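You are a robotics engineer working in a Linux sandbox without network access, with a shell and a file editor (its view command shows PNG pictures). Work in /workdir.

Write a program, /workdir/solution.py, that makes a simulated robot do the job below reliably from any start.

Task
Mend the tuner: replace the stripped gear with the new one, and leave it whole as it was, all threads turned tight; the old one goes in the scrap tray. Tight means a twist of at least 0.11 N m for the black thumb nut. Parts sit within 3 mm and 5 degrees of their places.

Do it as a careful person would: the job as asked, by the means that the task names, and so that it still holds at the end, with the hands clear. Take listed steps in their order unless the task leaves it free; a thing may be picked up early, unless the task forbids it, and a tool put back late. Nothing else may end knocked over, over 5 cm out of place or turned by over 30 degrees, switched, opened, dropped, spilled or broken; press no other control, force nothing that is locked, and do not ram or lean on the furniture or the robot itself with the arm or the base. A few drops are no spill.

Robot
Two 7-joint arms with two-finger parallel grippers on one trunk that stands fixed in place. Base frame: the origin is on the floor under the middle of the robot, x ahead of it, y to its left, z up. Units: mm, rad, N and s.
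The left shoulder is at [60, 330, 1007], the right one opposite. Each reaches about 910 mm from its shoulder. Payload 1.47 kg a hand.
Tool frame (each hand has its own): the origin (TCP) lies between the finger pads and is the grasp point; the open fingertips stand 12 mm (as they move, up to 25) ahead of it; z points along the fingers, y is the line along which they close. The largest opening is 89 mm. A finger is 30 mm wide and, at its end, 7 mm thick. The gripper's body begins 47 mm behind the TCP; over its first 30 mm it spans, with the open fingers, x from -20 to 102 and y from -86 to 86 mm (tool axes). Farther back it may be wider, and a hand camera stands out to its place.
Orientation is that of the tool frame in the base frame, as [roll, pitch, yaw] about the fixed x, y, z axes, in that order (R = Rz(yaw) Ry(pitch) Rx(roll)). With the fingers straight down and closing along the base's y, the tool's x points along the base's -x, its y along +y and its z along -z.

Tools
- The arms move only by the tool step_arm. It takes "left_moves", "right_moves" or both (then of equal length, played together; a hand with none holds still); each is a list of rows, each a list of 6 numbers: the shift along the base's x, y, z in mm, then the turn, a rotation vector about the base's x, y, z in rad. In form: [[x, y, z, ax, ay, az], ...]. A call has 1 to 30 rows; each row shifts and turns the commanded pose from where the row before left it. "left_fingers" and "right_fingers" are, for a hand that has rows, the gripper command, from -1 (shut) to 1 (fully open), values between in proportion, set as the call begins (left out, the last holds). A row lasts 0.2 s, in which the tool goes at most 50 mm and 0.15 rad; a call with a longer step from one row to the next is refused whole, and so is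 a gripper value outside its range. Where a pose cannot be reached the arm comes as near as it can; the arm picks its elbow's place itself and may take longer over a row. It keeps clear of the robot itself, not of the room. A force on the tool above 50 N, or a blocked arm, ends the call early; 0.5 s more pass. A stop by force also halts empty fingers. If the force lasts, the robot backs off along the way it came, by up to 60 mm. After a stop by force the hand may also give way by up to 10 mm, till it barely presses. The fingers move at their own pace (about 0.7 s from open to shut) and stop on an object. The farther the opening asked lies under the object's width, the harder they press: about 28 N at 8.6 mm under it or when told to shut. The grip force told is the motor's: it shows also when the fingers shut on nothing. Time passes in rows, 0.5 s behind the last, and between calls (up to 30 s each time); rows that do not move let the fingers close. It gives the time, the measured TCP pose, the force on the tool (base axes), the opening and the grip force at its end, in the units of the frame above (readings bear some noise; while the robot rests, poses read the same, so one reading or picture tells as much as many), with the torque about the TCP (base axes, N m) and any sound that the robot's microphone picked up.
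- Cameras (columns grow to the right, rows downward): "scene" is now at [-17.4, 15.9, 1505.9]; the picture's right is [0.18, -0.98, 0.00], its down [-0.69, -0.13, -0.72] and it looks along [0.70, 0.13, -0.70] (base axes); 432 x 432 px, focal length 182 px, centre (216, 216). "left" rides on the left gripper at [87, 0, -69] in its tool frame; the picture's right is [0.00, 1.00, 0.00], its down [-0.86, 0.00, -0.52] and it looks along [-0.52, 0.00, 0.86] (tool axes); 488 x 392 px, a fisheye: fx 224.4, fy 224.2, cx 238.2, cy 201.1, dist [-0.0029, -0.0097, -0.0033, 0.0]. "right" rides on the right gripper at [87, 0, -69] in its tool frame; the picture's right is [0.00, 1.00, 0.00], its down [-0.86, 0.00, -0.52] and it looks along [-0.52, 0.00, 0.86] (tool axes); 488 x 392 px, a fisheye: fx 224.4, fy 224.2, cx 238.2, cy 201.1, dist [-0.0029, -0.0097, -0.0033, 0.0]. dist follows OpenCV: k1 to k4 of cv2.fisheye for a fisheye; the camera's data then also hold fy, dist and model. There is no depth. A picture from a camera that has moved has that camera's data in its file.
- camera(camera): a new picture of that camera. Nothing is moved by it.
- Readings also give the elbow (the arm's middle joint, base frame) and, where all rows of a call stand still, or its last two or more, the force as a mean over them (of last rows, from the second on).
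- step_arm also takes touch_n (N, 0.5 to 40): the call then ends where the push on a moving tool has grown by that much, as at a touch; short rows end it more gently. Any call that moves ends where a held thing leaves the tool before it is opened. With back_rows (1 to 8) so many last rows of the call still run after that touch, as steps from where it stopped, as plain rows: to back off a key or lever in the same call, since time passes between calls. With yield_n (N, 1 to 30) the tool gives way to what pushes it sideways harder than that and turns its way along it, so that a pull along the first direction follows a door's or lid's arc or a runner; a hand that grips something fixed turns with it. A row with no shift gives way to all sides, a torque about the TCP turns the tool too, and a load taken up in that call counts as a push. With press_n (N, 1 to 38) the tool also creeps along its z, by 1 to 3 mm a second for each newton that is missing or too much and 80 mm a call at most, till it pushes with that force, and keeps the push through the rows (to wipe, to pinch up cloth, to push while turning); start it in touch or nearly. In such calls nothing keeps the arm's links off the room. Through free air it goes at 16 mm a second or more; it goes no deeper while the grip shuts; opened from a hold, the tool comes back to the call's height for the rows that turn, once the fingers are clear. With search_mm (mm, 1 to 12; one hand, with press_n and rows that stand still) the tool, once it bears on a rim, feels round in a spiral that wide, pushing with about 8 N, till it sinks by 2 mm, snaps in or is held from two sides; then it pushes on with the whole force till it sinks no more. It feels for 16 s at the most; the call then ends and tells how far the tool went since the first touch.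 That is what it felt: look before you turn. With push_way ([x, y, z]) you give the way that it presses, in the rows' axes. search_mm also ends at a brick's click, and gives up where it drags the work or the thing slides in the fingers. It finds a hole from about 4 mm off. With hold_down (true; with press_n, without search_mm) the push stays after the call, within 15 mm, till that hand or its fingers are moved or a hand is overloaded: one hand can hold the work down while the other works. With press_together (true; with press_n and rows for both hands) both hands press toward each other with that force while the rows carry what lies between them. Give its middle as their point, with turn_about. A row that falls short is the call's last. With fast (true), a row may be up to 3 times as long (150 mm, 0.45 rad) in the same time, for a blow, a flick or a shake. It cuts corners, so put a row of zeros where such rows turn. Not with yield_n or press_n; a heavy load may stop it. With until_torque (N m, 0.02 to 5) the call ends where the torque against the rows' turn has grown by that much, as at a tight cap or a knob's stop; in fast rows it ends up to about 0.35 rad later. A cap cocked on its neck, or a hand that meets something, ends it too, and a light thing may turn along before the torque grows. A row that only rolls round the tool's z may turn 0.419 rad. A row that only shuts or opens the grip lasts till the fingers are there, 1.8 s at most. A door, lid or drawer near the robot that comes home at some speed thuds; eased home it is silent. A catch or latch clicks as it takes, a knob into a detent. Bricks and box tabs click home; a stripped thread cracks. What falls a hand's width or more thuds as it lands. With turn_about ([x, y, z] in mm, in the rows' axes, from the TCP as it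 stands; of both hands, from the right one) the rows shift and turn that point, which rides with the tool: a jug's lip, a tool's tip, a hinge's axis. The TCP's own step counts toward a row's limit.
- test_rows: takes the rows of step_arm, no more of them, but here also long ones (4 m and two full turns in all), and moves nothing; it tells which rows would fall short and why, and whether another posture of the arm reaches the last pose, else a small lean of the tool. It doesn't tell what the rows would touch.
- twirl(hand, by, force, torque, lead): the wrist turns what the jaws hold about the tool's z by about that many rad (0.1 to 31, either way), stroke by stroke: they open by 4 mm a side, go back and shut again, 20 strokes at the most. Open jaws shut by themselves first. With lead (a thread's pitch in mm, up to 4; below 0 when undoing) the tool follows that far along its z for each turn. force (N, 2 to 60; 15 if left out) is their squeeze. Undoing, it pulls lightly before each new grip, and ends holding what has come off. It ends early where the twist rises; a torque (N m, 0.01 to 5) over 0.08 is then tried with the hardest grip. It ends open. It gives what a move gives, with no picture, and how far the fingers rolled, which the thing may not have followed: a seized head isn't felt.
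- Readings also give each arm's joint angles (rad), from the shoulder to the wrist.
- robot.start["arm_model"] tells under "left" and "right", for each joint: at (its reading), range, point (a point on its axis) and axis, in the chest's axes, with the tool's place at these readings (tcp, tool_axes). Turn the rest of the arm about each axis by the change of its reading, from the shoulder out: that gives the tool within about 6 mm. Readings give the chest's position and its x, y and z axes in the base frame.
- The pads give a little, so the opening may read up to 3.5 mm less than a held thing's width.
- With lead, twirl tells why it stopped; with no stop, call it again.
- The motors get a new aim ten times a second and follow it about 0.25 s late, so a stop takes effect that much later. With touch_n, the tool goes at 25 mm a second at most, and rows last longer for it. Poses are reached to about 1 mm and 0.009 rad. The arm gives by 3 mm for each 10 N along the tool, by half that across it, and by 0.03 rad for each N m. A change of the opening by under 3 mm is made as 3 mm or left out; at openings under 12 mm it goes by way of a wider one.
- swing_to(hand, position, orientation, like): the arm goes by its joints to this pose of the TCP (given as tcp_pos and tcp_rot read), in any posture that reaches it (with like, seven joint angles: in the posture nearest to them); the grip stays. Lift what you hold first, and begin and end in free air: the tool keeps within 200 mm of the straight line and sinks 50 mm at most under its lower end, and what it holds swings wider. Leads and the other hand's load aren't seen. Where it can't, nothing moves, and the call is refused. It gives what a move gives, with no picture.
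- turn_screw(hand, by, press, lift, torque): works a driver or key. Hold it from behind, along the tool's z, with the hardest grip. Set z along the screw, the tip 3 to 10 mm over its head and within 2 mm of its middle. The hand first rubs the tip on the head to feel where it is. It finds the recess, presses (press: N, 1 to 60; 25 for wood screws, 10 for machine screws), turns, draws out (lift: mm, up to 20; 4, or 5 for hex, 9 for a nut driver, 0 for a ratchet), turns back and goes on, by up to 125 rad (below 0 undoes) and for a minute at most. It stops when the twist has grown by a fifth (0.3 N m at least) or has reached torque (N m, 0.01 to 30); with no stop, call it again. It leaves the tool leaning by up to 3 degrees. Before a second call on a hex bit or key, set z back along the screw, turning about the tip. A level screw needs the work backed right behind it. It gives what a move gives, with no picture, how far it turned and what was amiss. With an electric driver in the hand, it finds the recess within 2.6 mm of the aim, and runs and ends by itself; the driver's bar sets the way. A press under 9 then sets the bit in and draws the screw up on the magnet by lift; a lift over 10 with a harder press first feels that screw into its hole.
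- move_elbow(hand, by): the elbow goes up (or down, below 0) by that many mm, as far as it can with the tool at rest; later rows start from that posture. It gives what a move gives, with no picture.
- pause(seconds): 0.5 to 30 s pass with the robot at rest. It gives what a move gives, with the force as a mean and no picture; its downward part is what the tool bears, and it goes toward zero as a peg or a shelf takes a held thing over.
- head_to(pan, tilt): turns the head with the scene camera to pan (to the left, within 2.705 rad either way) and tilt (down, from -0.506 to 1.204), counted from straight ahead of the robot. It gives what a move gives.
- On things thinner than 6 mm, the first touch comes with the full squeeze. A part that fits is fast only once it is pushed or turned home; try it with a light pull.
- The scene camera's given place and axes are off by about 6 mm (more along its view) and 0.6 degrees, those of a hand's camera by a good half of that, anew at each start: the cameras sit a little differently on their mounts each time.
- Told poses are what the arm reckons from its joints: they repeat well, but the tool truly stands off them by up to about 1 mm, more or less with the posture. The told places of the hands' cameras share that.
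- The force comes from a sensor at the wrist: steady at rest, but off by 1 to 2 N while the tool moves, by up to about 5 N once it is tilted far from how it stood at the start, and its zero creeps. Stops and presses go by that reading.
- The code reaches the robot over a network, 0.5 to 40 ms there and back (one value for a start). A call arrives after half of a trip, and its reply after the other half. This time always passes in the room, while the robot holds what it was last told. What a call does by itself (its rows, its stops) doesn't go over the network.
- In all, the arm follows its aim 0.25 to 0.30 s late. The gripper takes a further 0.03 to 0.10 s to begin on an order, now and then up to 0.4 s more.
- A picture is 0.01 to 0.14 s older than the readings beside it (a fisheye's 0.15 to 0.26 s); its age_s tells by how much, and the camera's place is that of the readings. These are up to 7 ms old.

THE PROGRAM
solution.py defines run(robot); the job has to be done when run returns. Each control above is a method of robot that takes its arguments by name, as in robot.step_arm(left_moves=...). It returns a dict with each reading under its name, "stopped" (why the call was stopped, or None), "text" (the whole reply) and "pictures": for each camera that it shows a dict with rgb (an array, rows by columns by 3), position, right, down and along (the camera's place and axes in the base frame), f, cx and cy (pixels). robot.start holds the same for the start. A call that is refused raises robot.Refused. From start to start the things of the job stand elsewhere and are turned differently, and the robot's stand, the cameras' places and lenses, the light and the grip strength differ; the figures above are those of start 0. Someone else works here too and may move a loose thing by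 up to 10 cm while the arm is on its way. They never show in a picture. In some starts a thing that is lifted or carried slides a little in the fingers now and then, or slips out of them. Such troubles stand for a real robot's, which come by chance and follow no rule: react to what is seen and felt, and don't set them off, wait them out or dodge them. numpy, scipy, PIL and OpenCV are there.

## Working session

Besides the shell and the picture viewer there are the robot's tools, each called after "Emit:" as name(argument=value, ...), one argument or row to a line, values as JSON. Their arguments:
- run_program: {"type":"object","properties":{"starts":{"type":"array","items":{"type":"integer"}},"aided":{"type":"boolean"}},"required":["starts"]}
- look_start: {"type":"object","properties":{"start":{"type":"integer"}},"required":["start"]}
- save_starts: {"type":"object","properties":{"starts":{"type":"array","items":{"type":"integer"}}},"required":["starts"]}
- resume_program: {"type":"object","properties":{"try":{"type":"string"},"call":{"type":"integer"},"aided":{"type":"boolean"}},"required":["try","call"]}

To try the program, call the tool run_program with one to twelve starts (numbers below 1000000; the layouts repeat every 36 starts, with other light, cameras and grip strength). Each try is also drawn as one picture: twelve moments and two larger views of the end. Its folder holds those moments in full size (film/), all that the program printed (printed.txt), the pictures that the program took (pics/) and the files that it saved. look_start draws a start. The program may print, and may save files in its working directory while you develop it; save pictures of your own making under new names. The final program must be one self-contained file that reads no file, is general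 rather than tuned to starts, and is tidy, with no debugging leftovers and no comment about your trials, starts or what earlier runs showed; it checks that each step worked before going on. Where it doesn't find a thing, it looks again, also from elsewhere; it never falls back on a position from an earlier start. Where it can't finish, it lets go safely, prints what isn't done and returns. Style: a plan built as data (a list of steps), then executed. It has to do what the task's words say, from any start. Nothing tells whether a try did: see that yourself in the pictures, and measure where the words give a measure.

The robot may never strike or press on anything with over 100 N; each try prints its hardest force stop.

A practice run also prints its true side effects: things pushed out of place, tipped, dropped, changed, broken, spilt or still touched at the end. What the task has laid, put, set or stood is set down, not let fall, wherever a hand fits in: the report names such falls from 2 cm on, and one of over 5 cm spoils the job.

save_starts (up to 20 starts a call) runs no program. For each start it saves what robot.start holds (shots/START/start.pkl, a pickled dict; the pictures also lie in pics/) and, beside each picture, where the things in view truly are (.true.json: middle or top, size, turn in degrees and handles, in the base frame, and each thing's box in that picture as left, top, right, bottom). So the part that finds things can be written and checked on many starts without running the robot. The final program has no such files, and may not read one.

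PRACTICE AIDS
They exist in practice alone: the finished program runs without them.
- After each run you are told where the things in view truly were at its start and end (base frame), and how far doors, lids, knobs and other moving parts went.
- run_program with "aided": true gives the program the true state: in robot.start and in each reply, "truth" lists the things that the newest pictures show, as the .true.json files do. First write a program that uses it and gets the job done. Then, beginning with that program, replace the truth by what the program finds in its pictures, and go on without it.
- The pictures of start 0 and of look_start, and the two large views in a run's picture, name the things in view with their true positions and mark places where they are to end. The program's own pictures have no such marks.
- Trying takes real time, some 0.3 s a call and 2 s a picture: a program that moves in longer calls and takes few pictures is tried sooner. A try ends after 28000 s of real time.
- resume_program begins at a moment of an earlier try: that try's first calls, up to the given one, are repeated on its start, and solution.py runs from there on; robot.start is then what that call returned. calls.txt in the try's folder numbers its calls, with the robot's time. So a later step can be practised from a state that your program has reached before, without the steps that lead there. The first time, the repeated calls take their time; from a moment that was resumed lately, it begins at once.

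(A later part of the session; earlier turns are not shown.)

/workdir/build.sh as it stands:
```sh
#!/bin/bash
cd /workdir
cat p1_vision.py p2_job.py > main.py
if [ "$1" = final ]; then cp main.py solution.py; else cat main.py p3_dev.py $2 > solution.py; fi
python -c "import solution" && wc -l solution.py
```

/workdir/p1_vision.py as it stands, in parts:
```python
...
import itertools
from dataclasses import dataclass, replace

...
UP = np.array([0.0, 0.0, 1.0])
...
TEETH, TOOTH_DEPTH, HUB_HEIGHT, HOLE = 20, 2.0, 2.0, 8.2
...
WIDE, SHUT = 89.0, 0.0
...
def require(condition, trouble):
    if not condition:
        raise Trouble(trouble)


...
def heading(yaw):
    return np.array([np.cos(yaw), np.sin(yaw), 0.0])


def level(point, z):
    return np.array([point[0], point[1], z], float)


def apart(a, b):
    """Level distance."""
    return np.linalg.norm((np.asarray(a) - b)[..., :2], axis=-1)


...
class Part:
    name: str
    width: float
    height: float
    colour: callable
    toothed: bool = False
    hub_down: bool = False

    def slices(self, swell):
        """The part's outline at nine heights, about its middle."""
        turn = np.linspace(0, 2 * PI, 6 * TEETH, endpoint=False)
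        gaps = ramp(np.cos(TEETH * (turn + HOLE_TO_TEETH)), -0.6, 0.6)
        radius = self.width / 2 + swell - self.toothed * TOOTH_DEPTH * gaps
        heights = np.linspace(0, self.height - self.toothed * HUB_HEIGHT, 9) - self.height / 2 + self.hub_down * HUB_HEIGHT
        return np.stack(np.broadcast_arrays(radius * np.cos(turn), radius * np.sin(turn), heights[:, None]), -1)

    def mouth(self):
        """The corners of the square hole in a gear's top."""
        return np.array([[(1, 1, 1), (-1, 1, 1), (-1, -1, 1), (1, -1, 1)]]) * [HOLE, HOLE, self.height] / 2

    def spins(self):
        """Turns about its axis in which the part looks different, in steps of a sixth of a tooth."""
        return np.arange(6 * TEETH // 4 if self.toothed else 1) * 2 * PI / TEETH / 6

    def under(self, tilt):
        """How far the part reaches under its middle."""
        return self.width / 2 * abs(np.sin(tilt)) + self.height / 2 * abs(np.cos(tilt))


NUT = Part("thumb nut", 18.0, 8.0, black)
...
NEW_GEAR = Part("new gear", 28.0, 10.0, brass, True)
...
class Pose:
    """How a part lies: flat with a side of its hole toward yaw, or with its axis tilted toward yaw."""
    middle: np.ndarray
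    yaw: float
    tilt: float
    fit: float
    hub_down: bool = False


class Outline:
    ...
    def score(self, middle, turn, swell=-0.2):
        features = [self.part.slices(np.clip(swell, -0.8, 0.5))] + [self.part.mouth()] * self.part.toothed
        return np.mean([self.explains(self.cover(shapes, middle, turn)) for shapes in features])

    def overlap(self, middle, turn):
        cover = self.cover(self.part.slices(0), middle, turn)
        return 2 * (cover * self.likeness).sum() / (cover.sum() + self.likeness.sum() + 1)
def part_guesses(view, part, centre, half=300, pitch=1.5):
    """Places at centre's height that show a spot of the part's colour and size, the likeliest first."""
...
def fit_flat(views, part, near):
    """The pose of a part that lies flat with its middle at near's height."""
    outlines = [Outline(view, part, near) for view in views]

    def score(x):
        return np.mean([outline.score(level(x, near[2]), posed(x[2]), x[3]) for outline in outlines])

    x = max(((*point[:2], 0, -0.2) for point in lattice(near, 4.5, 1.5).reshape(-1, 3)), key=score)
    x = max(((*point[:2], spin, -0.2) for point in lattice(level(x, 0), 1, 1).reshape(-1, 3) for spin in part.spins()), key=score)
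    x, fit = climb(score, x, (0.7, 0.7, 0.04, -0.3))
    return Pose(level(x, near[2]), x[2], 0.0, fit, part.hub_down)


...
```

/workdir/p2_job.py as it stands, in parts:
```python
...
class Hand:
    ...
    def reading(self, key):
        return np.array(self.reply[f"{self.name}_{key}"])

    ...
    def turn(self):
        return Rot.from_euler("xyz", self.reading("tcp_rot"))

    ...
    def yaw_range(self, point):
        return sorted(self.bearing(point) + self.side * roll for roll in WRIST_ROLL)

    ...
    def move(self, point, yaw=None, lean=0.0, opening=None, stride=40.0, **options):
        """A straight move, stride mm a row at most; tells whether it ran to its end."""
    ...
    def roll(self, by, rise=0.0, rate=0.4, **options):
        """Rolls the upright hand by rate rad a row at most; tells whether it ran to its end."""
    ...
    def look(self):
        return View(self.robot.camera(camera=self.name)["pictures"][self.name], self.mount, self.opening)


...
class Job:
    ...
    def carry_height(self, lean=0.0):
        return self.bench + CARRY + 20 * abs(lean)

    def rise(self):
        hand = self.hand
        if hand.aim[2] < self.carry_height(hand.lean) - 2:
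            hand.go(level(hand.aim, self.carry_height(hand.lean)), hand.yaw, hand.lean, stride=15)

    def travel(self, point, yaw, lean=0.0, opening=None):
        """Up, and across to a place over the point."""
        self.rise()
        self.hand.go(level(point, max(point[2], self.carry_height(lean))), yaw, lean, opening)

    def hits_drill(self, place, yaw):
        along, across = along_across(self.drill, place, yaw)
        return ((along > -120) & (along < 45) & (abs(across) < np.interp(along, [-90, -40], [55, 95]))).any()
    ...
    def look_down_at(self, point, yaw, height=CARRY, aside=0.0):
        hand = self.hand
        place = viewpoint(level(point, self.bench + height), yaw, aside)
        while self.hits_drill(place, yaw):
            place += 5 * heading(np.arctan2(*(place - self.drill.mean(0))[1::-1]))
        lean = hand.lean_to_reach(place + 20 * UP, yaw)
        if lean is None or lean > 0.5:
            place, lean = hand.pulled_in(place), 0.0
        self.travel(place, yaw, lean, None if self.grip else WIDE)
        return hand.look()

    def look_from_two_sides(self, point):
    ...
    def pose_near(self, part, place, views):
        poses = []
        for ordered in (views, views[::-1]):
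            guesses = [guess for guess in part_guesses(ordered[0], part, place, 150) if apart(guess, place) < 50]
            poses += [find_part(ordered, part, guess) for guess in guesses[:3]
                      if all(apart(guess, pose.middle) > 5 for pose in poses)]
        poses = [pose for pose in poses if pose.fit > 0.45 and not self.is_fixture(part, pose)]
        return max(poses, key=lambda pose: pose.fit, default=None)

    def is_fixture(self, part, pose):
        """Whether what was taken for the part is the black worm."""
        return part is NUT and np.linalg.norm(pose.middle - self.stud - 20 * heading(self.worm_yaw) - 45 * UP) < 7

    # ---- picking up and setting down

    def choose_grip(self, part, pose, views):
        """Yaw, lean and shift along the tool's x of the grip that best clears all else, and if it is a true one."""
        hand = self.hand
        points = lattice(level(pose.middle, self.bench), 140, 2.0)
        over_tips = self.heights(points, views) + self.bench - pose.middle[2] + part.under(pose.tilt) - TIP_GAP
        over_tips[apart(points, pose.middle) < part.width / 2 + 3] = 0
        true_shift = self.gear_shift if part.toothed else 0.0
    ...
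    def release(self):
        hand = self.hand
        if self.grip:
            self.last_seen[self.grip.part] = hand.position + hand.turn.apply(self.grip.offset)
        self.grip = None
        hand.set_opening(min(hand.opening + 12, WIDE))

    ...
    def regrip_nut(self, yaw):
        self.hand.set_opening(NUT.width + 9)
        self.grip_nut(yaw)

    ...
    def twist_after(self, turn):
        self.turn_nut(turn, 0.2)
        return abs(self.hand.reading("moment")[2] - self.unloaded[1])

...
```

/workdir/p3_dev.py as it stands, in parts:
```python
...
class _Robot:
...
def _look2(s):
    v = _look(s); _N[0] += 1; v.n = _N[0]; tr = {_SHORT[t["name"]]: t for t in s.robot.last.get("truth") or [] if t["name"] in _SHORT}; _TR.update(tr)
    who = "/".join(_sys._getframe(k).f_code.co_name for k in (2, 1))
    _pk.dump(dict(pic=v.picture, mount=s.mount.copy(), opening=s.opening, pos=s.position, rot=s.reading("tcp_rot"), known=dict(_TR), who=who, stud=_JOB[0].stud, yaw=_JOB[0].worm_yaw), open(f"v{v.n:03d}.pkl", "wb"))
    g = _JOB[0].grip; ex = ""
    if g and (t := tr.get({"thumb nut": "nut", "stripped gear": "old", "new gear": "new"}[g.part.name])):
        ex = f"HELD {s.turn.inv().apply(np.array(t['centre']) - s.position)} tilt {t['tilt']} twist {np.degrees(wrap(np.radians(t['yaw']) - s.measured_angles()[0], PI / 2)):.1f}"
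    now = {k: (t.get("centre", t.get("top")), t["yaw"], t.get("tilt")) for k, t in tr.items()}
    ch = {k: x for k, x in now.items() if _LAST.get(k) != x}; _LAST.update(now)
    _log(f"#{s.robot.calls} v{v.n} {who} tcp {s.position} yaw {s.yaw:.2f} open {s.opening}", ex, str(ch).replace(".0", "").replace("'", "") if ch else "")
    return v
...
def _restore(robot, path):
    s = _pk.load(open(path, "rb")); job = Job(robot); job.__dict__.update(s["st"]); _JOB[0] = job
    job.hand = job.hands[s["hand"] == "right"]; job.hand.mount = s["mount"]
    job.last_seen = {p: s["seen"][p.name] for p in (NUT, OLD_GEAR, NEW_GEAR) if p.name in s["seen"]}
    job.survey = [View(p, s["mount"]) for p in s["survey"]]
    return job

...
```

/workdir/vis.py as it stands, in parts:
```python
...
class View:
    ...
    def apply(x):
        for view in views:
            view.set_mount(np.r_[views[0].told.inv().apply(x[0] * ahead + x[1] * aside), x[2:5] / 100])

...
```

View /workdir/v/a.png

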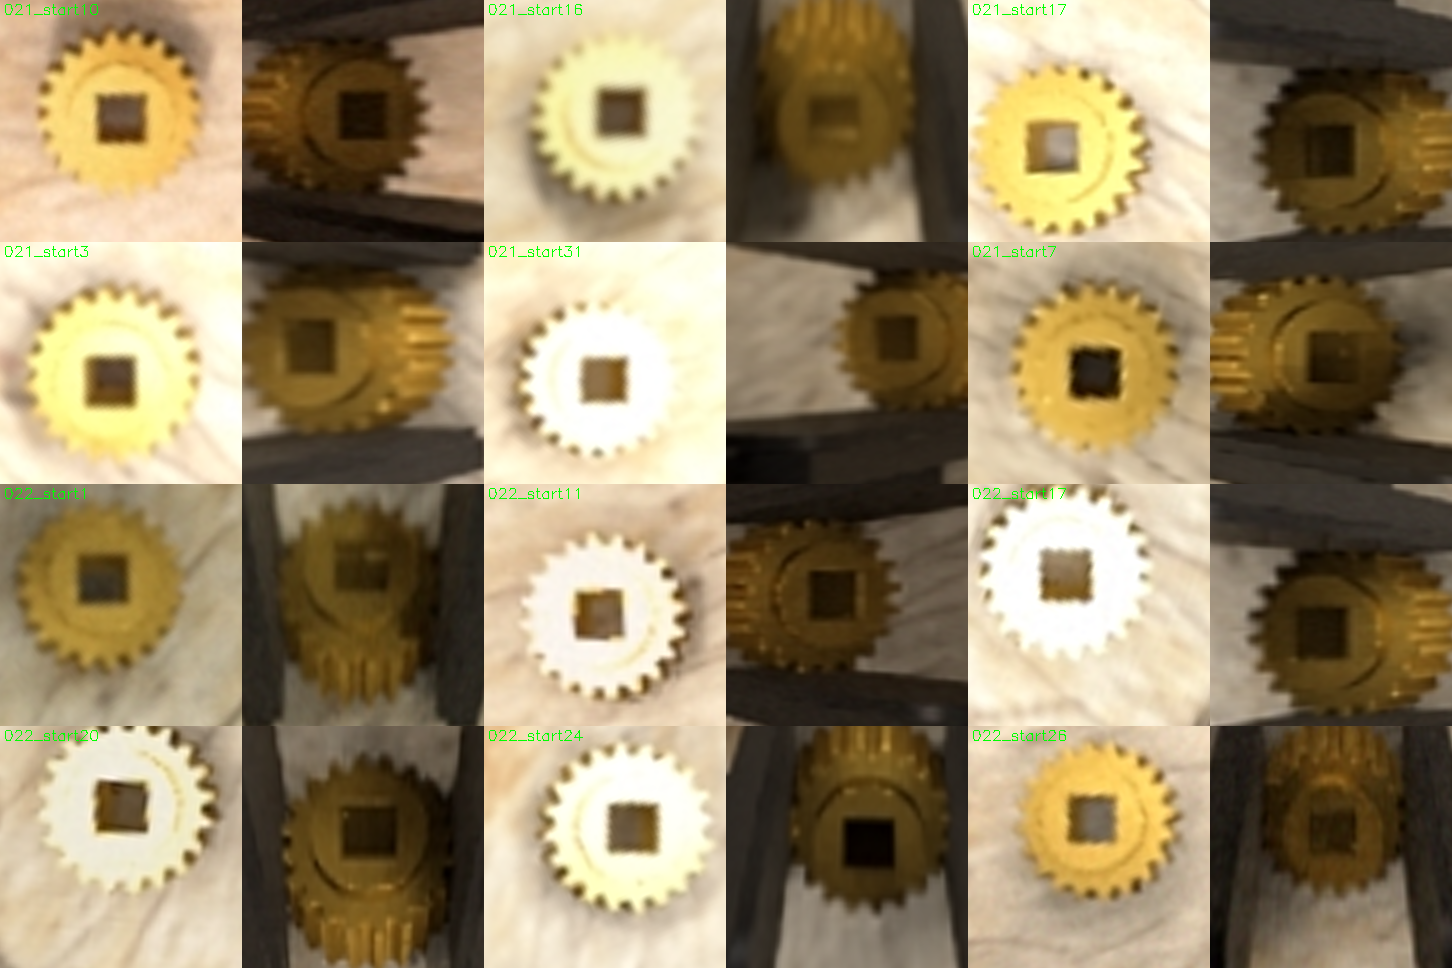

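```bash
cd /workdir && python - <<'E'
v=open('p1_vision.py').read(); j=open('p2_job.py').read()
def rep(s,a,b):
    assert s.count(a)==1,(s.count(a),a); return s.replace(a,b)
v=rep(v,"from dataclasses import dataclass, replace","from dataclasses import dataclass")
v=rep(v,"    toothed: bool = False\n    hub_down: bool = False\n","    toothed: bool = False\n")
v=rep(v," + self.hub_down * HUB_HEIGHT","")
v=rep(v,"    fit: float\n    hub_down: bool = False\n","    fit: float\n")
v=v.replace(", 0.0, fit, part.hub_down)",", 0.0, fit)")
v=rep(v,'''        features = [self.part.slices(np.clip(swell, -0.8, 0.5))] + [self.part.mouth()] * self.part.toothed
''','''        features = [self.part.slices(np.clip(swell, -0.8, 0.5))]
        facing = turn.apply(UP) @ (self.view.position - middle) / np.linalg.norm(self.view.position - middle)
        if self.part.toothed and abs(facing) > 0.5:
            features.append(self.part.mouth() * np.sign(facing))
''')
open('p1_vision.py','w').write(v)
j=rep(j,'''pose.fit > 0.45 and not self.is_fixture(part, pose)]''','''pose.fit > 0.45 and not self.is_something_else(part, pose)]''')
a=j.index("    def is_fixture("); b=j.index("    # ---- picking up and setting down")
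j=j[:a]+'''    def is_something_else(self, part, pose):
        """Whether what was taken for the part is the black worm, hangs in the air, or lay there all along."""
        if apart(pose.middle, self.stud) < 90:
            return part is NUT and np.linalg.norm(pose.middle - self.stud - 20 * heading(self.worm_yaw) - 45 * UP) < 7
        place = level(pose.middle, self.bench + part.height / 2)
        old = any(apart(spot, place) < 12 for view in self.survey for spot in part_guesses(view, part, place, 110))
        return pose.middle[2] > self.bench + 40 or (old and (pose.tilt or part is not NEW_GEAR))

'''+j[b:]
j=rep(j,'''        self.travel(place, yaw, lean, None if self.grip else WIDE)
        return hand.look()
''','''        self.rise()
        hand.move(level(place, max(place[2], self.carry_height(lean))), yaw, lean, None if self.grip else WIDE)
        require(not hand.reply["stopped"], "the hand met something on its way")
        return hand.look()
''')
open('p2_job.py','w').write(j)
E
sed -i 's/tcp {s.position} yaw {s.yaw:.2f} open {s.opening}"/tcp {s.position} yaw {s.yaw:.2f} open {s.opening} q {s.reading('"'joint angles'"')[[0,2,4]]}"/' p3_dev.py
./build.sh dev
```

```text
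1479 solution.py
```

Emit:
run_program(
  starts=[8,19,33,29,34,14],
  aided=true,
)

```text
start 8: the program ran to its end; ended at 435 s after 244 calls; force stops 0; side effects: none; picture: runs/025_start8/film.png
truly, at the start (base frame, mm): new gear middle [720.0, -92.0, 865.0], turned -125.0 degrees; black thumb nut middle [636.0, -42.0, 914.0], turned -135.0 degrees; stripped gear middle [636.0, -42.0, 905.0], turned -135.0 degrees; scrap tray inside top [521.0, -187.0, 864.0], turned 56.0 degrees; scrap tray middle [521.0, -187.0, 871.0], turned 56.0 degrees; open gear tuner middle [612.0, -30.0, 893.0], turned -135.0 degrees; drill switch middle [752.0, -271.0, 1249.0], turned to -12.0 degrees (shut -12.0, open 12.0); maple chip middle [601.0, -332.0, 864.0], turned -158.0 degrees
truly, at the end (base frame, mm): black thumb nut middle [637.0, -43.0, 914.0], turned -17.0 degrees; stripped gear middle [522.0, -187.0, 869.0], turned -163.0 degrees; scrap tray inside top [521.0, -187.0, 864.0], turned 56.0 degrees; scrap tray middle [521.0, -187.0, 871.0], turned 56.0 degrees; maple chip middle [601.0, -332.0, 864.0], turned -158.0 degrees; open gear tuner middle [613.0, -30.0, 893.0], turned -136.0 degrees; drill switch middle [752.0, -271.0, 1249.0], turned to -12.0 degrees (shut -12.0, open 12.0)
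truly, parts that move: drill switch turns from -12 (shut) to 12 (open) degrees: -12 at the start, -12 to -12 on the way, -12 at the end; drill chuck turns from 0 (shut) to 360 (open) degrees: 0 at the start, 0 to 0 on the way, 0 at the end; drill quill slides from 0 (shut) to 60 (open) mm: -0 at the start, -0 to -0 on the way, -0 at the end; drill feed lever turns from 0 (shut) to 100 (open) degrees: -0 at the start, -0 to -0 on the way, -0 at the end; beige wood slides from 0 (shut) to 15 (open) mm: 0 at the start, 0 to 0 on the way, 0 at the end; beige wood slides from 0 (shut) to 4 (open) mm: 0 at the start, 0 to 0 on the way, 0 at the end
The tuner is mended.
t=435 real=479

start 19: the program ran to its end; ended at 467 s after 278 calls; force stops 0; side effects: none; picture: runs/025_start19/film.png
truly, at the start (base frame, mm): new gear middle [696.0, -65.0, 865.0], turned -31.0 degrees; black thumb nut middle [636.0, 28.0, 914.0], turned -135.0 degrees; stripped gear middle [636.0, 28.0, 905.0], turned -135.0 degrees; scrap tray inside top [494.0, -65.0, 864.0], turned -49.0 degrees; scrap tray middle [494.0, -65.0, 871.0], turned -49.0 degrees; open gear tuner middle [612.0, 40.0, 893.0], turned -135.0 degrees; drill switch middle [752.0, -201.0, 1249.0], turned to -12.0 degrees (shut -12.0, open 12.0); maple chip middle [601.0, -262.0, 864.0], turned -158.0 degrees; drill feed lever middle [740.0, -303.0, 1306.0], turned to -0.0 degrees (shut 0.0, open 100.0); drill chuck middle [792.0, -240.0, 1137.0], turned to 0.0 degrees (shut 0.0, open 360.0)
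truly, at the end (base frame, mm): new gear middle [637.0, 28.0, 905.0], turned -135.0 degrees; stripped gear middle [494.0, -65.0, 869.0], turned -147.0 degrees; scrap tray inside top [494.0, -65.0, 864.0], turned -49.0 degrees; scrap tray middle [494.0, -65.0, 871.0], turned -49.0 degrees; maple chip middle [601.0, -262.0, 864.0], turned -158.0 degrees; open gear tuner middle [612.0, 41.0, 893.0], turned -136.0 degrees; drill switch middle [752.0, -201.0, 1249.0], turned to -12.0 degrees (shut -12.0, open 12.0)
truly, parts that move: drill switch turns from -12 (shut) to 12 (open) degrees: -12 at the start, -12 to -12 on the way, -12 at the end; drill feed lever turns from 0 (shut) to 100 (open) degrees: -0 at the start, -0 to -0 on the way, -0 at the end; drill chuck turns from 0 (shut) to 360 (open) degrees: 0 at the start, 0 to 0 on the way, 0 at the end; drill quill slides from 0 (shut) to 60 (open) mm: -0 at the start, -0 to -0 on the way, -0 at the end; beige wood slides from 0 (shut) to 15 (open) mm: 0 at the start, 0 to 0 on the way, 0 at the end; beige wood slides from 0 (shut) to 4 (open) mm: 0 at the start, 0 to 0 on the way, 0 at the end
put the stripped gear in the scrap tray: the part slipped out of the fingers
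The tuner is mended.
t=467 real=493

start 33: the program ran to its end; ended at 480 s after 325 calls; force stops 0; side effects: none; picture: runs/025_start33/film.png
truly, at the start (base frame, mm): new gear middle [431.0, -111.0, 865.0], turned 170.0 degrees; black thumb nut middle [601.0, -7.0, 914.0], turned -135.0 degrees; stripped gear middle [601.0, -7.0, 905.0], turned -135.0 degrees; scrap tray inside top [718.0, 59.0, 864.0], turned -168.0 degrees; open gear tuner middle [577.0, 5.0, 893.0], turned -135.0 degrees; drill switch middle [717.0, -236.0, 1249.0], turned to -12.0 degrees (shut -12.0, open 12.0); drill feed lever middle [705.0, -338.0, 1306.0], turned to -0.0 degrees (shut 0.0, open 100.0); drill quill middle [757.0, -276.0, 1210.0], slid to -0.0 (shut 0.0, open 60.0); maple chip middle [566.0, -297.0, 864.0], turned -158.0 degrees; drill chuck middle [757.0, -276.0, 1137.0], turned to 0.0 degrees (shut 0.0, open 360.0)
truly, at the end (base frame, mm): new gear middle [601.0, -7.0, 905.0], turned 134.0 degrees; black thumb nut middle [601.0, -7.0, 914.0], turned 11.0 degrees; stripped gear middle [720.0, 58.0, 869.0], turned -149.0 degrees; scrap tray inside top [718.0, 59.0, 864.0], turned -168.0 degrees; maple chip middle [566.0, -297.0, 864.0], turned -158.0 degrees; open gear tuner middle [577.0, 5.0, 893.0], turned -136.0 degrees; drill switch middle [717.0, -236.0, 1249.0], turned to -12.0 degrees (shut -12.0, open 12.0); drill chuck middle [757.0, -276.0, 1137.0], turned to 0.0 degrees (shut 0.0, open 360.0); drill feed lever middle [705.0, -338.0, 1306.0], turned to -0.0 degrees (shut 0.0, open 100.0); drill quill middle [757.0, -276.0, 1210.0], slid to -0.0 (shut 0.0, open 60.0)
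truly, parts that move: drill switch turns from -12 (shut) to 12 (open) degrees: -12 at the start, -12 to -12 on the way, -12 at the end; drill feed lever turns from 0 (shut) to 100 (open) degrees: -0 at the start, -0 to -0 on the way, -0 at the end; drill quill slides from 0 (shut) to 60 (open) mm: -0 at the start, -0 to -0 on the way, -0 at the end; drill chuck turns from 0 (shut) to 360 (open) degrees: 0 at the start, 0 to 0 on the way, 0 at the end; beige wood slides from 0 (shut) to 15 (open) mm: 0 at the start, 0 to 0 on the way, 0 at the end; beige wood slides from 0 (shut) to 4 (open) mm: 0 at the start, 0 to 0 on the way, 0 at the end
The tuner is mended.
t=480 real=566

start 29: the program ran to its end; ended at 425 s after 254 calls; force stops 0; side effects: none; picture: runs/025_start29/film.png
truly, at the start (base frame, mm): new gear middle [339.0, -91.0, 865.0], turned -127.0 degrees; black thumb nut middle [530.0, -7.0, 914.0], turned -135.0 degrees; stripped gear middle [530.0, -7.0, 905.0], turned -135.0 degrees; scrap tray inside top [660.0, 72.0, 864.0], turned -103.0 degrees; drill switch middle [646.0, -236.0, 1249.0], turned to -12.0 degrees (shut -12.0, open 12.0); drill quill middle [686.0, -276.0, 1210.0], slid to -0.0 (shut 0.0, open 60.0); drill chuck middle [686.0, -276.0, 1137.0], turned to 0.0 degrees (shut 0.0, open 360.0); open gear tuner middle [506.0, 5.0, 893.0], turned -135.0 degrees; maple chip middle [495.0, -297.0, 864.0], turned -158.0 degrees
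truly, at the end (base frame, mm): new gear middle [530.0, -7.0, 905.0], turned -138.0 degrees; black thumb nut middle [530.0, -7.0, 914.0], turned 0.0 degrees; stripped gear middle [661.0, 72.0, 869.0], turned -146.0 degrees; scrap tray inside top [660.0, 72.0, 864.0], turned -103.0 degrees; maple chip middle [495.0, -297.0, 864.0], turned -158.0 degrees; drill switch middle [646.0, -236.0, 1249.0], turned to -12.0 degrees (shut -12.0, open 12.0); open gear tuner middle [506.0, 5.0, 893.0], turned -136.0 degrees; drill chuck middle [686.0, -276.0, 1137.0], turned to 0.0 degrees (shut 0.0, open 360.0); drill quill middle [686.0, -276.0, 1210.0], slid to -0.0 (shut 0.0, open 60.0); drill feed lever middle [634.0, -338.0, 1306.0], turned to -0.0 degrees (shut 0.0, open 100.0); walnut chip middle [672.0, -85.0, 865.0], turned -146.0 degrees
truly, parts that move: drill switch turns from -12 (shut) to 12 (open) degrees: -12 at the start, -12 to -12 on the way, -12 at the end; drill quill slides from 0 (shut) to 60 (open) mm: -0 at the start, -0 to -0 on the way, -0 at the end; drill chuck turns from 0 (shut) to 360 (open) degrees: 0 at the start, 0 to 0 on the way, 0 at the end; drill feed lever turns from 0 (shut) to 100 (open) degrees: -0 at the start, -0 to -0 on the way, -0 at the end; beige wood slides from 0 (shut) to 15 (open) mm: 0 at the start, 0 to 0 on the way, 0 at the end; beige wood slides from 0 (shut) to 4 (open) mm: 0 at the start, 0 to 0 on the way, 0 at the end
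seat the new gear: the new gear has moved
The tuner is mended.
t=425 real=476

start 34: the program ran to its end; ended at 399 s after 235 calls; force stops 0; side effects: none; picture: runs/025_start34/film.png
truly, at the start (base frame, mm): new gear middle [419.0, -218.0, 865.0], turned -25.0 degrees; black thumb nut middle [601.0, -148.0, 914.0], turned -135.0 degrees; stripped gear middle [601.0, -148.0, 905.0], turned -135.0 degrees; scrap tray inside top [719.0, -12.0, 864.0], turned -107.0 degrees; open gear tuner middle [577.0, -136.0, 893.0], turned -135.0 degrees; scrap tray middle [719.0, -12.0, 871.0], turned -107.0 degrees
truly, at the end (base frame, mm): new gear middle [601.0, -149.0, 905.0], turned -47.0 degrees; black thumb nut middle [601.0, -149.0, 914.0], turned 0.0 degrees; stripped gear middle [719.0, -12.0, 869.0], turned -154.0 degrees; scrap tray inside top [719.0, -12.0, 864.0], turned -107.0 degrees; open gear tuner middle [577.0, -136.0, 893.0], turned -136.0 degrees; maple chip middle [566.0, -438.0, 864.0], turned -158.0 degrees; drill switch middle [717.0, -378.0, 1249.0], turned to -12.0 degrees (shut -12.0, open 12.0)
truly, parts that move: drill switch turns from -12 (shut) to 12 (open) degrees: -12 at the start, -12 to -12 on the way, -12 at the end; drill chuck turns from 0 (shut) to 360 (open) degrees: 0 at the start, 0 to 0 on the way, 0 at the end; drill quill slides from 0 (shut) to 60 (open) mm: -0 at the start, -0 to -0 on the way, -0 at the end; drill feed lever turns from 0 (shut) to 100 (open) degrees: -0 at the start, -0 to -0 on the way, -0 at the end; beige wood slides from 0 (shut) to 15 (open) mm: 0 at the start, 0 to 0 on the way, 0 at the end; beige wood slides from 0 (shut) to 4 (open) mm: 0 at the start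, 0 to 0 on the way, 0 at the end
The tuner is mended.
t=399 real=445

start 14: the program ran to its end; ended at 396 s after 233 calls; force stops 0; side effects: none; picture: runs/025_start14/film.png
truly, at the start (base frame, mm): new gear middle [658.0, 15.0, 865.0], turned -142.0 degrees; black thumb nut middle [566.0, 28.0, 914.0], turned -135.0 degrees; stripped gear middle [566.0, 28.0, 905.0], turned -135.0 degrees; scrap tray inside top [689.0, 122.0, 864.0], turned -157.0 degrees; drill switch middle [682.0, -201.0, 1249.0], turned to -12.0 degrees (shut -12.0, open 12.0); drill quill middle [721.0, -240.0, 1210.0], slid to -0.0 (shut 0.0, open 60.0); open gear tuner middle [541.0, 40.0, 893.0], turned -135.0 degrees; drill chuck middle [721.0, -240.0, 1137.0], turned to 0.0 degrees (shut 0.0, open 360.0); maple chip middle [530.0, -262.0, 864.0], turned -158.0 degrees
truly, at the end (base frame, mm): new gear middle [566.0, 28.0, 905.0], turned -137.0 degrees; black thumb nut middle [566.0, 28.0, 914.0], turned 22.0 degrees; stripped gear middle [689.0, 122.0, 869.0], turned 153.0 degrees; scrap tray inside top [689.0, 122.0, 864.0], turned -157.0 degrees; open gear tuner middle [542.0, 41.0, 893.0], turned -136.0 degrees; maple chip middle [530.0, -262.0, 864.0], turned -158.0 degrees; drill feed lever middle [670.0, -303.0, 1306.0], turned to -0.0 degrees (shut 0.0, open 100.0); scrap tray middle [689.0, 122.0, 871.0], turned -157.0 degrees; drill switch middle [682.0, -201.0, 1249.0], turned to -12.0 degrees (shut -12.0, open 12.0)
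truly, parts that move: drill switch turns from -12 (shut) to 12 (open) degrees: -12 at the start, -12 to -12 on the way, -12 at the end; drill quill slides from 0 (shut) to 60 (open) mm: -0 at the start, -0 to -0 on the way, -0 at the end; drill chuck turns from 0 (shut) to 360 (open) degrees: 0 at the start, 0 to 0 on the way, 0 at the end; drill feed lever turns from 0 (shut) to 100 (open) degrees: -0 at the start, -0 to -0 on the way, -0 at the end; beige wood slides from 0 (shut) to 15 (open) mm: 0 at the start, 0 to 0 on the way, 0 at the end
The tuner is mended.
t=396 real=456
```

```bash
cd /workdir && python dig.py runs/025_start33 "==== put the str" | cut -c1-200 | head -70; for r in runs/025_*; do echo $r; grep -h "SHORT\|lower_onto\|feel_for\|feel_top" $r/log.txt | sed 's/^ *[0-9.]* //; s/  */ /g' | tr '\n' ';'; echo; done
```

```text
 252.6 #172 ==== put the stripped gear in the scrap tray
 256.4 match_plate -> ([600.88 -8.81 861.3 ], -2.36, 0.35)
 265.4 #183 v18 scrap_old_gear tcp [716.4 56.3 958.1] yaw -2.6 open 27.6 q [ 0.2 0.5 -0.4] HELD [-3.7 0.3 22.1] tilt 20 twist 0.4 {old: ([720, 58, 936], -149, 20), tuner: ([577, 5, 893], -135, 0)}
 272.9 #187 STOP the force on the tool ([716.8, 56.4, 895.0], [0.1, -0.3, 0.4], [0.05, 0.01, 0.02])
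 277.3 #191 v19 look_down_at tcp [642.8 59.8 953.1] yaw -2.6 open 88.8 q [ 0.3 0.4 -0.3] {old: ([720, 58, 869], -149, 0)}
 278.7 find_part (v19, v20) stripped gear -> [719.33 56.93 866.3 ] yaw 29.1 fit 0.67]
 278.7 find_part (v19, v20) stripped gear -> [699.39 102.09 867.34] yaw 100.5 tilt 0.91 fit 0.35]
 278.7 find_part (v20, v19) stripped gear -> [684.21 99.47 868.39] yaw 101.9 tilt 1.11 fit 0.42]
 278.7 #193 ==== seat the new gear
 286.0 match_plate -> ([600.8 -9.32 861.3 ], -2.36, 0.33)
 291.7 find_part (v22, v23) new gear -> [ 431.62 -111.01 866.3 ] yaw 78.5 fit 0.66]
 291.7 choose_grip new gear [ 431.62 -111.01 866.3 ] yaw 78.5 fit 0.66] (v22, v23) -> (-1.77, 0.00, -4.50, True)
 297.2 fit_flat (v24) new gear -> [ 430.9 -110.11 866.3 ] yaw 78.3 fit 0.70]
 300.8 #205 v25 take tcp [ 431.7 -105.4 886.9] yaw -1.7 open 27.6 q [-0.8 1.4 0.0] HELD [-5.6 0.4 21.9 ] tilt 0 twist 1.6
 300.8 fit_flat (v25) new gear -> [ 431.04 -109.53 866.3 ] yaw 78.3 fit 0.54]
 300.8 seen_in_hand v25 20.60 -> ([-4.18 0.15 20.6 ], -0.00)
 305.5 #208 v26 lower_onto_stud tcp [604.1 -6.4 950.8] yaw -2.3 open 27.6 q [ 0. 0.8 -0.5] HELD [-5.5 -0.3 22.7] tilt 0 twist 1.1 {new: ([600, -10, 928], 136, 0)}
 305.5 fit_flat (v26) new gear -> [601.44 -9.71 930.18] yaw 45.2 fit 0.55]
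 305.5 seen_in_hand v26 20.60 -> ([-4.3 0.49 20.6 ], 0.00)
 310.0 #210 STOP the force on the tool ([603.9, -5.5, 943.4], [0.9, 0.7, 0.8], [0.06, -0.02, 0.0])
 310.0 lower_onto_stud 38.0 3 -> 56.5
 314.2 #211 STOP it sank and bears again, or is held from two sides; the commanded pose is now ([605.9, -4.1, 927.4], [-0.4, -0.3, 0.7], [0.06, 0.01, 0.0])
 314.2 #211 TEXT the right tool went since the first touch: [2.0, 1.5, -15.6]
 314.2 feel_for_hole 6 3 -> 40.5
 318.0 #215 v27 measure_tuner tcp [543.9 -65.4 950.8] yaw -2.3 open 39.1 q [-0.3 0.9 -0.3] {new: ([601, -8, 905], 136, 0), tuner: ([577, 4, 893], -134, 0)}
 318.0 match_plate -> ([601.29 -9.15 861.3 ], -2.35, 0.37)
 323.6 #217 STOP the force on the tool ([605.0, -5.4, 936.1], [-0.2, -0.2, 0.9], [0.01, 0.01, 0.0])
 324.9 feel_top -> 50.8
 324.9 #218 ==== screw the thumb nut on tight
 328.6 find_part (v28, v29) thumb nut -> [654.77 -64.24 865.3 ] yaw 0.8 fit 0.87]
 328.6 choose_grip thumb nut [654.77 -64.24 865.3 ] yaw 0.8 fit 0.87] (v28, v29) -> (-2.19, 0.00, 0.00, True)
 333.1 fit_flat (v30) thumb nut -> [655.73 -64.16 865.3 ] yaw -0.6 fit 0.82]
 336.1 #228 v31 take tcp [655.8 -63.7 886.9] yaw -2.1 open 17.5 q [-0.0 0.7 -0.5] HELD [-0.7 -0.4 22.9 ] tilt 0 twist -39.5 {nut: ([655, -64, 864], 15, 0)}
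 336.1 fit_flat (v31) thumb nut -> [655.95 -64.22 865.3 ] yaw -1.4 fit 0.74]
 336.1 seen_in_hand v31 21.60 -> ([-0.34 0.41 21.6 ], -0.00)
 339.5 #231 v32 lower_onto_stud tcp [601.5 -8.4 951.2] yaw -2.3 open 17.5 q [ 0.0 0.7 -0.4] HELD [-0.0 -0.6 23.2 ] tilt 0 twist -39.3 {nut: ([601, -8, 928], 6, 0)}
 339.5 fit_flat (v32) thumb nut -> [601.78 -8.45 929.6 ] yaw -4.0 fit 0.65]
 339.5 seen_in_hand v32 21.60 -> ([ 0.14 0.27 21.6 ], 0.00)
 343.3 #233 STOP the force on the tool ([601.3, -8.7, 941.6], [-0.8, -0.2, -0.2], [0.02, -0.03, -0.01])
 343.3 lower_onto_stud 52.0 2 -> 54.7
 427.5 #271 STOP the torque grew by the amount asked; the commanded pose is now the measured on ([601.8, -8.4, 938.7], [0.1, 2.2, 0.0], [0.04, -0.02, -0.04])
   twists from 0.53 .05 .07 .09 .10 .11 .10 .13 .14 .12 .11 .11 .10 .08 .09 .07 .06 .06 .04 .00 .04 .02 .00 .02 .02 .06 .08 .09 .12 .12 .13 .11 .13 .10 .08 .08 .07 .09 .06 .05 .04 .00 .00 .00 .00 .05
 470.2 #320 v33 measure_tuner tcp [544.3 -65.6 952. ] yaw -2.3 open 30.0 q [-0.1 0.8 -0.3 ] {new: ([601, -7, 905], 134, 0), nut: ([601, -7, 914], 11, 0), tuner: ([577, 5, 893], -136, 0)}
 470.2 match_plate -> ([600.7 -9.49 861.3 ], -2.38, 0.35)
 474.5 #322 STOP the force on the tool ([603.7, -6.1, 943.9], [0.0, -0.3, 0.7], [0.02, 0.03, 0.0])
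 475.6 feel_top -> 58.6
 475.6 #323 ==== take the hands away
runs/025_start14
feel_top 0.00 16 -> 50.48;feel_top 0.00 -> 58.10;#142 v26 lower_onto_stud/_look2 tcp [568.7 31.2 950.3] yaw 3.92 open 27.6 q [ 0.18 0.44 -0.2 ] HELD [-5.54 0.48 21.31] tilt 0 twist 1.5 {new: ([565, 27, 929], -134, 0)};lower_onto_stud 38.00 3 -> 47.09;feel_for_hole 6 3 -> 38.99;feel_top -> 50.70;#165 v32 lower_onto_stud/_look2 tcp [563.8 27.9 950.2] yaw 3.94 open 17.9 q [ 0.25 0.36 -0.16] HELD [ 0.21 0.04 22.2 ] tilt 0 twist 33.9 {nut: ([564, 28, 928], -10, 0)};lower_onto_stud 52.00 2 -> 55.00;feel_top -> 58.80;
runs/025_start19
feel_top 0.00 16 -> 54.92;feel_top 0.00 -> 58.30;feel_top -> 42.00;#180 v37 lower_onto_stud/_look2 tcp [640.6 31.2 949.9] yaw -2.34 open 27.6 q [ 0.29 0.66 -0.53] HELD [-4.8 -0.34 20.9 ] tilt 0 twist 0.2 {new: ([637, 28, 929], -134, 0)};lower_onto_stud 38.00 3 -> 47.50;feel_for_hole 6 3 -> 40.12;feel_top -> 51.00;#203 v43 lower_onto_stud/_look2 tcp [636.4 26.8 950.5] yaw -2.36 open 17.7 q [ 0.27 0.64 -0.49] HELD [-0.21 -0.46 21.5 ] tilt 0 twist -40.7 {nut: ([636, 27, 929], 4, 0)};lower_onto_stud 52.00 2 -> 55.30;feel_top -> 59.00;
runs/025_start29
feel_top 0.00 16 -> 55.86;feel_top 0.00 -> 58.00;#155 v32 lower_onto_stud/_look2 tcp [533.1 -5.5 950.1] yaw -2.34 open 27.3 q [-1.7 2.01 0.6 ] HELD [-5.28 -0.5 21.12] tilt 0 twist 6.9 {new: ([529, -9, 929], -127, 0)};lower_onto_stud 38.00 3 -> 48.47;feel_for_hole 6 3 -> 44.44;feel_for_hole 6 3 -> 39.53;feel_top -> 50.80;#180 v38 lower_onto_stud/_look2 tcp [529.7 -7.8 950.7] yaw -2.34 open 17.6 q [-1.67 1.98 0.6 ] HELD [-0.59 -0.49 21.7 ] tilt 0 twist -43.2 {nut: ([529, -8, 929], 3, 0)};lower_onto_stud 52.00 2 -> 54.60;feel_top -> 58.60;
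runs/025_start33
feel_top 0.00 16 -> 54.25;feel_top 0.00 -> 58.20;#208 v26 lower_onto_stud/_look2 tcp [604.1 -6.4 950.8] yaw -2.36 open 27.6 q [ 0. 0.85 -0.55] HELD [-5.54 -0.31 22.78] tilt 0 twist 1.1 {new: ([600, -10, 928], 136, 0)};lower_onto_stud 38.00 3 -> 56.51;feel_for_hole 6 3 -> 40.54;feel_top -> 50.80;#231 v32 lower_onto_stud/_look2 tcp [601.5 -8.4 951.2] yaw -2.35 open 17.5 q [ 0.03 0.78 -0.48] HELD [-0.09 -0.6 23.2 ] tilt 0 twist -39.3 {nut: ([601, -8, 928], 6, 0)};lower_onto_stud 52.00 2 -> 54.70;feel_top -> 58.60;
runs/025_start34
feel_top 0.00 16 -> 56.92;feel_top 0.00 -> 58.10;#140 v26 lower_onto_stud/_look2 tcp [ 603.5 -146.5 950.4] yaw -2.35 open 27.6 q [-0.35 0.85 -0.39] HELD [-4.91 0.02 21.41] tilt 0 twist 0.8 {new: ([600, -150, 929], -44, 0)};lower_onto_stud 38.00 3 -> 47.59;feel_for_hole 6 3 -> 40.17;feel_top -> 50.80;#163 v32 lower_onto_stud/_look2 tcp [ 600.5 -149.2 951.3] yaw -2.36 open 18.1 q [-0.32 0.79 -0.35] HELD [-1.58 -0.54 22.3 ] tilt 0 twist 35.8 {nut: ([599, -150, 929], -9, 0)};lower_onto_stud 52.00 2 -> 57.11;feel_for_hole 4 2.50 -> 54.51;feel_top -> 58.70;
runs/025_start8
feel_top 0.00 16 -> 51.98;feel_top 0.00 -> 58.00;#157 v29 lower_onto_stud/_look2 tcp [637.7 -40.2 949.9] yaw -2.37 open 27.6 q [ 0.16 0.49 -0.33] HELD [-4.54 0.76 19.91] tilt 0 twist 1.1 {new: ([635, -44, 930], -135, 0)};lower_onto_stud 38.00 3 -> 47.60;feel_for_hole 6 3 -> 39.07;feel_top -> 50.90;#180 v35 lower_onto_stud/_look2 tcp [635. -42.3 950.2] yaw -2.34 open 17.9 q [ 0.19 0.43 -0.27] HELD [-0.5 0.52 22.2 ] tilt 0 twist 32.0 {nut: ([635, -43, 928], -12, 0)};lower_onto_stud 52.00 2 -> 54.80;feel_top -> 58.40;
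```

```bash
cd /workdir && python dig.py runs/025_start33 "==== take the thumb" "==== put the str" | cut -c1-260; for r in runs/02[25]_*; do echo $r $(grep -h "grip_nut undone" $r/log.txt | head -1 | sed 's/.*grasp \([0-9.]*\).*/\1/') $(grep -h "STOP the torque" $r/log.txt | tail -1 | awk '{print $2}') $(python dig.py $r "==== screw" | grep twists | cut -c1-120); done
```

```text
 67.6 #39 ==== take the thumb nut off and lay it aside
 82.2 match_plate -> ([600.41 -8.51 861.3 ], -2.36, 0.35)
   twists from 0.13 .05 .04 .13 .10
   twists from 0.13 .04 .07 .14 .07 .01 .09 .09 .06 .02 .07 .13 .08 .02
   twists from 0.26 .12 .09 .03 .06 .14 .09 .03 .04 .12 .10 .05 .06 .13 .08 .04
   twists from 0.13 .12 .08 .05 .05 .12 .07 .04 .00 .13 .07 .04 .03
   twists from 0.13 .00 .00 .01 .02
 163.3 break_nut_loose -> None
 233.8 lift F [-0.1 -0.1 -0.2] [-0.0 -0. ] [600.7 -8.5 946.6] True
 242.4 #166 STOP the force on the tool ([654.6, -64.2, 887.1], [-0.2, -0.1, 0.6], [0.03, -0.04, 0.01])
 251.2 #170 v14 look_down_at tcp [586.7 -99.7 951.5] yaw -3.2 open 88.8 q [ 0.0 0.4 -0.1] {nut: ([655, -64, 864], 16, 0), old: ([601, -8, 905], -135, 0), tuner: ([577, 4, 893], -135, 0)}
 252.6 find_part (v14, v15) thumb nut -> [655.08 -64.35 865.3 ] yaw 0.9 fit 0.85]
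runs/022_start1 27.7 twists from 0.36 .03 .09 .11 .10 .08 .08 .08 .06 .06 .05 .05 .07 .07 .11 .14 .11 .14 .17
runs/022_start11 27.7 twists from 0.40 .03 .05 .08 .05 .09 .11 .11 .13 .15 .17
runs/022_start17 28.0 twists from 0.38 .02 .10 .10 .11 .10 .16
runs/022_start20 28.1 twists from 0.30 .04 .09 .10 .10 .12 .13 .14 .17
runs/022_start24 27.8 twists from 0.31 .00 .10 .11 .12 .11 .14 .15 .19
runs/022_start26 28.4 twists from 0.05 .04 .05 .05 .06 .06 .09 .11 .10 .10 .12 .13 .12 .14 .15 .16
runs/022_start8 28.0
runs/022_start9 28.0 twists from 0.13 .01 .06 .09 .10 .09 .13 .15 .15 .17
runs/025_start14 28.2 twists from 0.48 .00 .09 .08 .07 .05 .04 .03 .02 .02 .06 .10 .11 .08 .10 .13 .12 .14 .15 .18
runs/025_start19 28.0 twists from 0.24 .00 .07 .08 .10 .09 .14 .13 .13 .14 .11 .10 .10 .07 .06 .04 .04 .03 .01 .02 .05 .07 .06 .13 .14 .17
runs/025_start29 28.1 twists from 0.23 .06 .06 .08 .09 .10 .10 .10 .14 .15 .13 .12 .12 .11 .10 .07 .06 .06 .04 .06 .07 .10 .12 .15 .16
runs/025_start33 20.1 twists from 0.53 .05 .07 .09 .10 .11 .10 .13 .14 .12 .11 .11 .10 .08 .09 .07 .06 .06 .04 .00 .04 .02 .00 .02 .02 .06
runs/025_start34 26.0 twists from 0.26 .04 .05 .07 .07 .09 .09 .11 .09 .09 .09 .07 .07 .05 .04 .03 .09 .10 .11 .14 .13 .15 .16
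runs/025_start8 28.0 twists from -0.34 .03 .05 .07 .08 .10 .09 .11 .13 .12 .15 .15 .15 .15 .17
```

```bash
cd /workdir && grep -n "wind_up\|measure_tuner" runs/025_start33/log.txt | tail -2 | cut -c1-100;  grep "measure_tuner" runs/025_start14/log.txt | tail -1 | cut -c1-100; ls runs/025_start33/*.pk runs/025_start14/*.pk; cat > x1.py <<'E'

import glob
def run(robot):
    r = _Robot(robot)
    s = "33" if abs(robot.start["right_grasp_force"]) > 8 else "14"
    job = _restore(r, sorted(glob.glob(f"/workdir/runs/025_start{s}/state*.pk"))[-1]); h = job.hand
    job.undone = 0; print(h.name, h.yaw, h.yaw_range(job.stud), h.opening)
    job.regrip_nut(h.yaw_range(job.stud)[1]); 
    for rate in (0.05, 0.15, 0.4):
        out = []
        for lim in (0.14, 0.16, 0.18, 0.2, 0.23, 0.26, 0.3):
            job.undone = 0
            job.regrip_nut(h.yaw_range(job.stud)[1])
            free = h.roll(-1.2, 0, rate, until_torque=lim)
            out.append((lim, not free, h.reading("moment")[2]))
            if "crack" in h.reply["text"]: print("CRACK", h.reply["text"][-300:])
            if free: break
        print(rate, [(a, b, float(c)) for a, b, c in out])
    job.regrip_nut(h.yaw_range(job.stud)[0]); 
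    print("undo", [round(float(job.twist_after(0.025)), 2) for _ in range(30)])
    job.release(); job.rise()
    print([l for l in open("log.txt") if "TEXT" in l][:5])
E
./build.sh dev x1.py
```

```text
240: 464.1 wind_up  -> True
241: 470.2 #320 v33 measure_tuner/_look2 tcp [544.3 -65.6 952. ] yaw -2.35 open 30.0 q [-0.18  0.81 
 387.3 #228 v33 measure_tuner/_look2 tcp [510.  -29.6 950.7] yaw 3.94 open 29.6 q [ 0.38  0.36 -0.15
runs/025_start14/state041.pk
runs/025_start14/state106.pk
runs/025_start14/state127.pk
runs/025_start14/state152.pk
runs/025_start33/state039.pk
runs/025_start33/state172.pk
runs/025_start33/state193.pk
runs/025_start33/state218.pk
1501 solution.py
```

Emit:
resume_program(
  try="025_start33",
  call=316,
  aided=true,
)

```text
start 33: the program ran to its end; ended at 544 s after 75 calls; force stops 0; side effects: none; picture: runs/026_start33/film.png
truly, at the start (base frame, mm): new gear middle [431.0, -111.0, 865.0], turned 170.0 degrees; black thumb nut middle [601.0, -7.0, 914.0], turned -135.0 degrees; stripped gear middle [601.0, -7.0, 905.0], turned -135.0 degrees; scrap tray inside top [718.0, 59.0, 864.0], turned -168.0 degrees; open gear tuner middle [577.0, 5.0, 893.0], turned -135.0 degrees; drill switch middle [717.0, -236.0, 1249.0], turned to -12.0 degrees (shut -12.0, open 12.0); drill feed lever middle [705.0, -338.0, 1306.0], turned to -0.0 degrees (shut 0.0, open 100.0); drill quill middle [757.0, -276.0, 1210.0], slid to -0.0 (shut 0.0, open 60.0); maple chip middle [566.0, -297.0, 864.0], turned -158.0 degrees; drill chuck middle [757.0, -276.0, 1137.0], turned to 0.0 degrees (shut 0.0, open 360.0)
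truly, at the end (base frame, mm): new gear middle [601.0, -7.0, 905.0], turned 136.0 degrees; black thumb nut middle [601.0, -7.0, 914.0], turned 14.0 degrees; stripped gear middle [720.0, 58.0, 869.0], turned -149.0 degrees; scrap tray inside top [718.0, 59.0, 864.0], turned -168.0 degrees; open gear tuner middle [576.0, 5.0, 893.0], turned -134.0 degrees; scrap tray middle [718.0, 59.0, 871.0], turned -168.0 degrees; walnut chip middle [742.0, -85.0, 865.0], turned -146.0 degrees; maple chip middle [803.0, -10.0, 865.0], turned -116.0 degrees; beige wood middle [813.0, -63.0, 883.0], slid to 0.0 (shut 0.0, open 15.0); maple heel block middle [813.0, -63.0, 875.0], turned -135.0 degrees; walnut heel block middle [845.0, -138.0, 875.0], turned -135.0 degrees; maple chip middle [566.0, -297.0, 864.0], turned -158.0 degrees; mahogany brace middle [893.0, -23.0, 869.0], turned -135.0 degrees; maple brace middle [928.0, 20.0, 869.0], turned -135.0 degrees; drill chuck middle [757.0, -276.0, 1137.0], turned to 0.0 degrees (shut 0.0, open 360.0); drill switch middle [717.0, -236.0, 1249.0], turned to -12.0 degrees (shut -12.0, open 12.0)
truly, parts that move: drill switch turns from -12 (shut) to 12 (open) degrees: -12 at the start, -12 to -12 on the way, -12 at the end; drill feed lever turns from 0 (shut) to 100 (open) degrees: -0 at the start, -0 to -0 on the way, -0 at the end; drill quill slides from 0 (shut) to 60 (open) mm: -0 at the start, -0 to -0 on the way, -0 at the end; drill chuck turns from 0 (shut) to 360 (open) degrees: 0 at the start, 0 to 0 on the way, 0 at the end; sander switch turns from -12 (shut) to 12 (open) degrees: -12 at the start, -12 to -12 on the way, -12 at the end; beige wood slides from 0 (shut) to 15 (open) mm: 0 at the start, 0 to 0 on the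 way, 0 at the end
right -4.216592653589792 [np.float64(-5.2149201230303746), np.float64(-0.01492012303037471)] 17.5
0.05 [(0.14, True, 0.01), (0.16, False, 0.11)]
0.15 [(0.14, True, -0.01), (0.16, True, 0.0), (0.18, False, 0.12)]
0.4 [(0.14, True, -0.01), (0.16, False, 0.08)]
undo [0.04, 0.13, 0.14, 0.13, 0.12, 0.1, 0.09, 0.1, 0.06, 0.06, 0.06, 0.06, 0.06, 0.05, 0.03, 0.01, 0.04, 0.06, 0.07, 0.09, 0.12, 0.11, 0.16, 0.13, 0.14, 0.13, 0.13, 0.11, 0.11, 0.08]
[]
```

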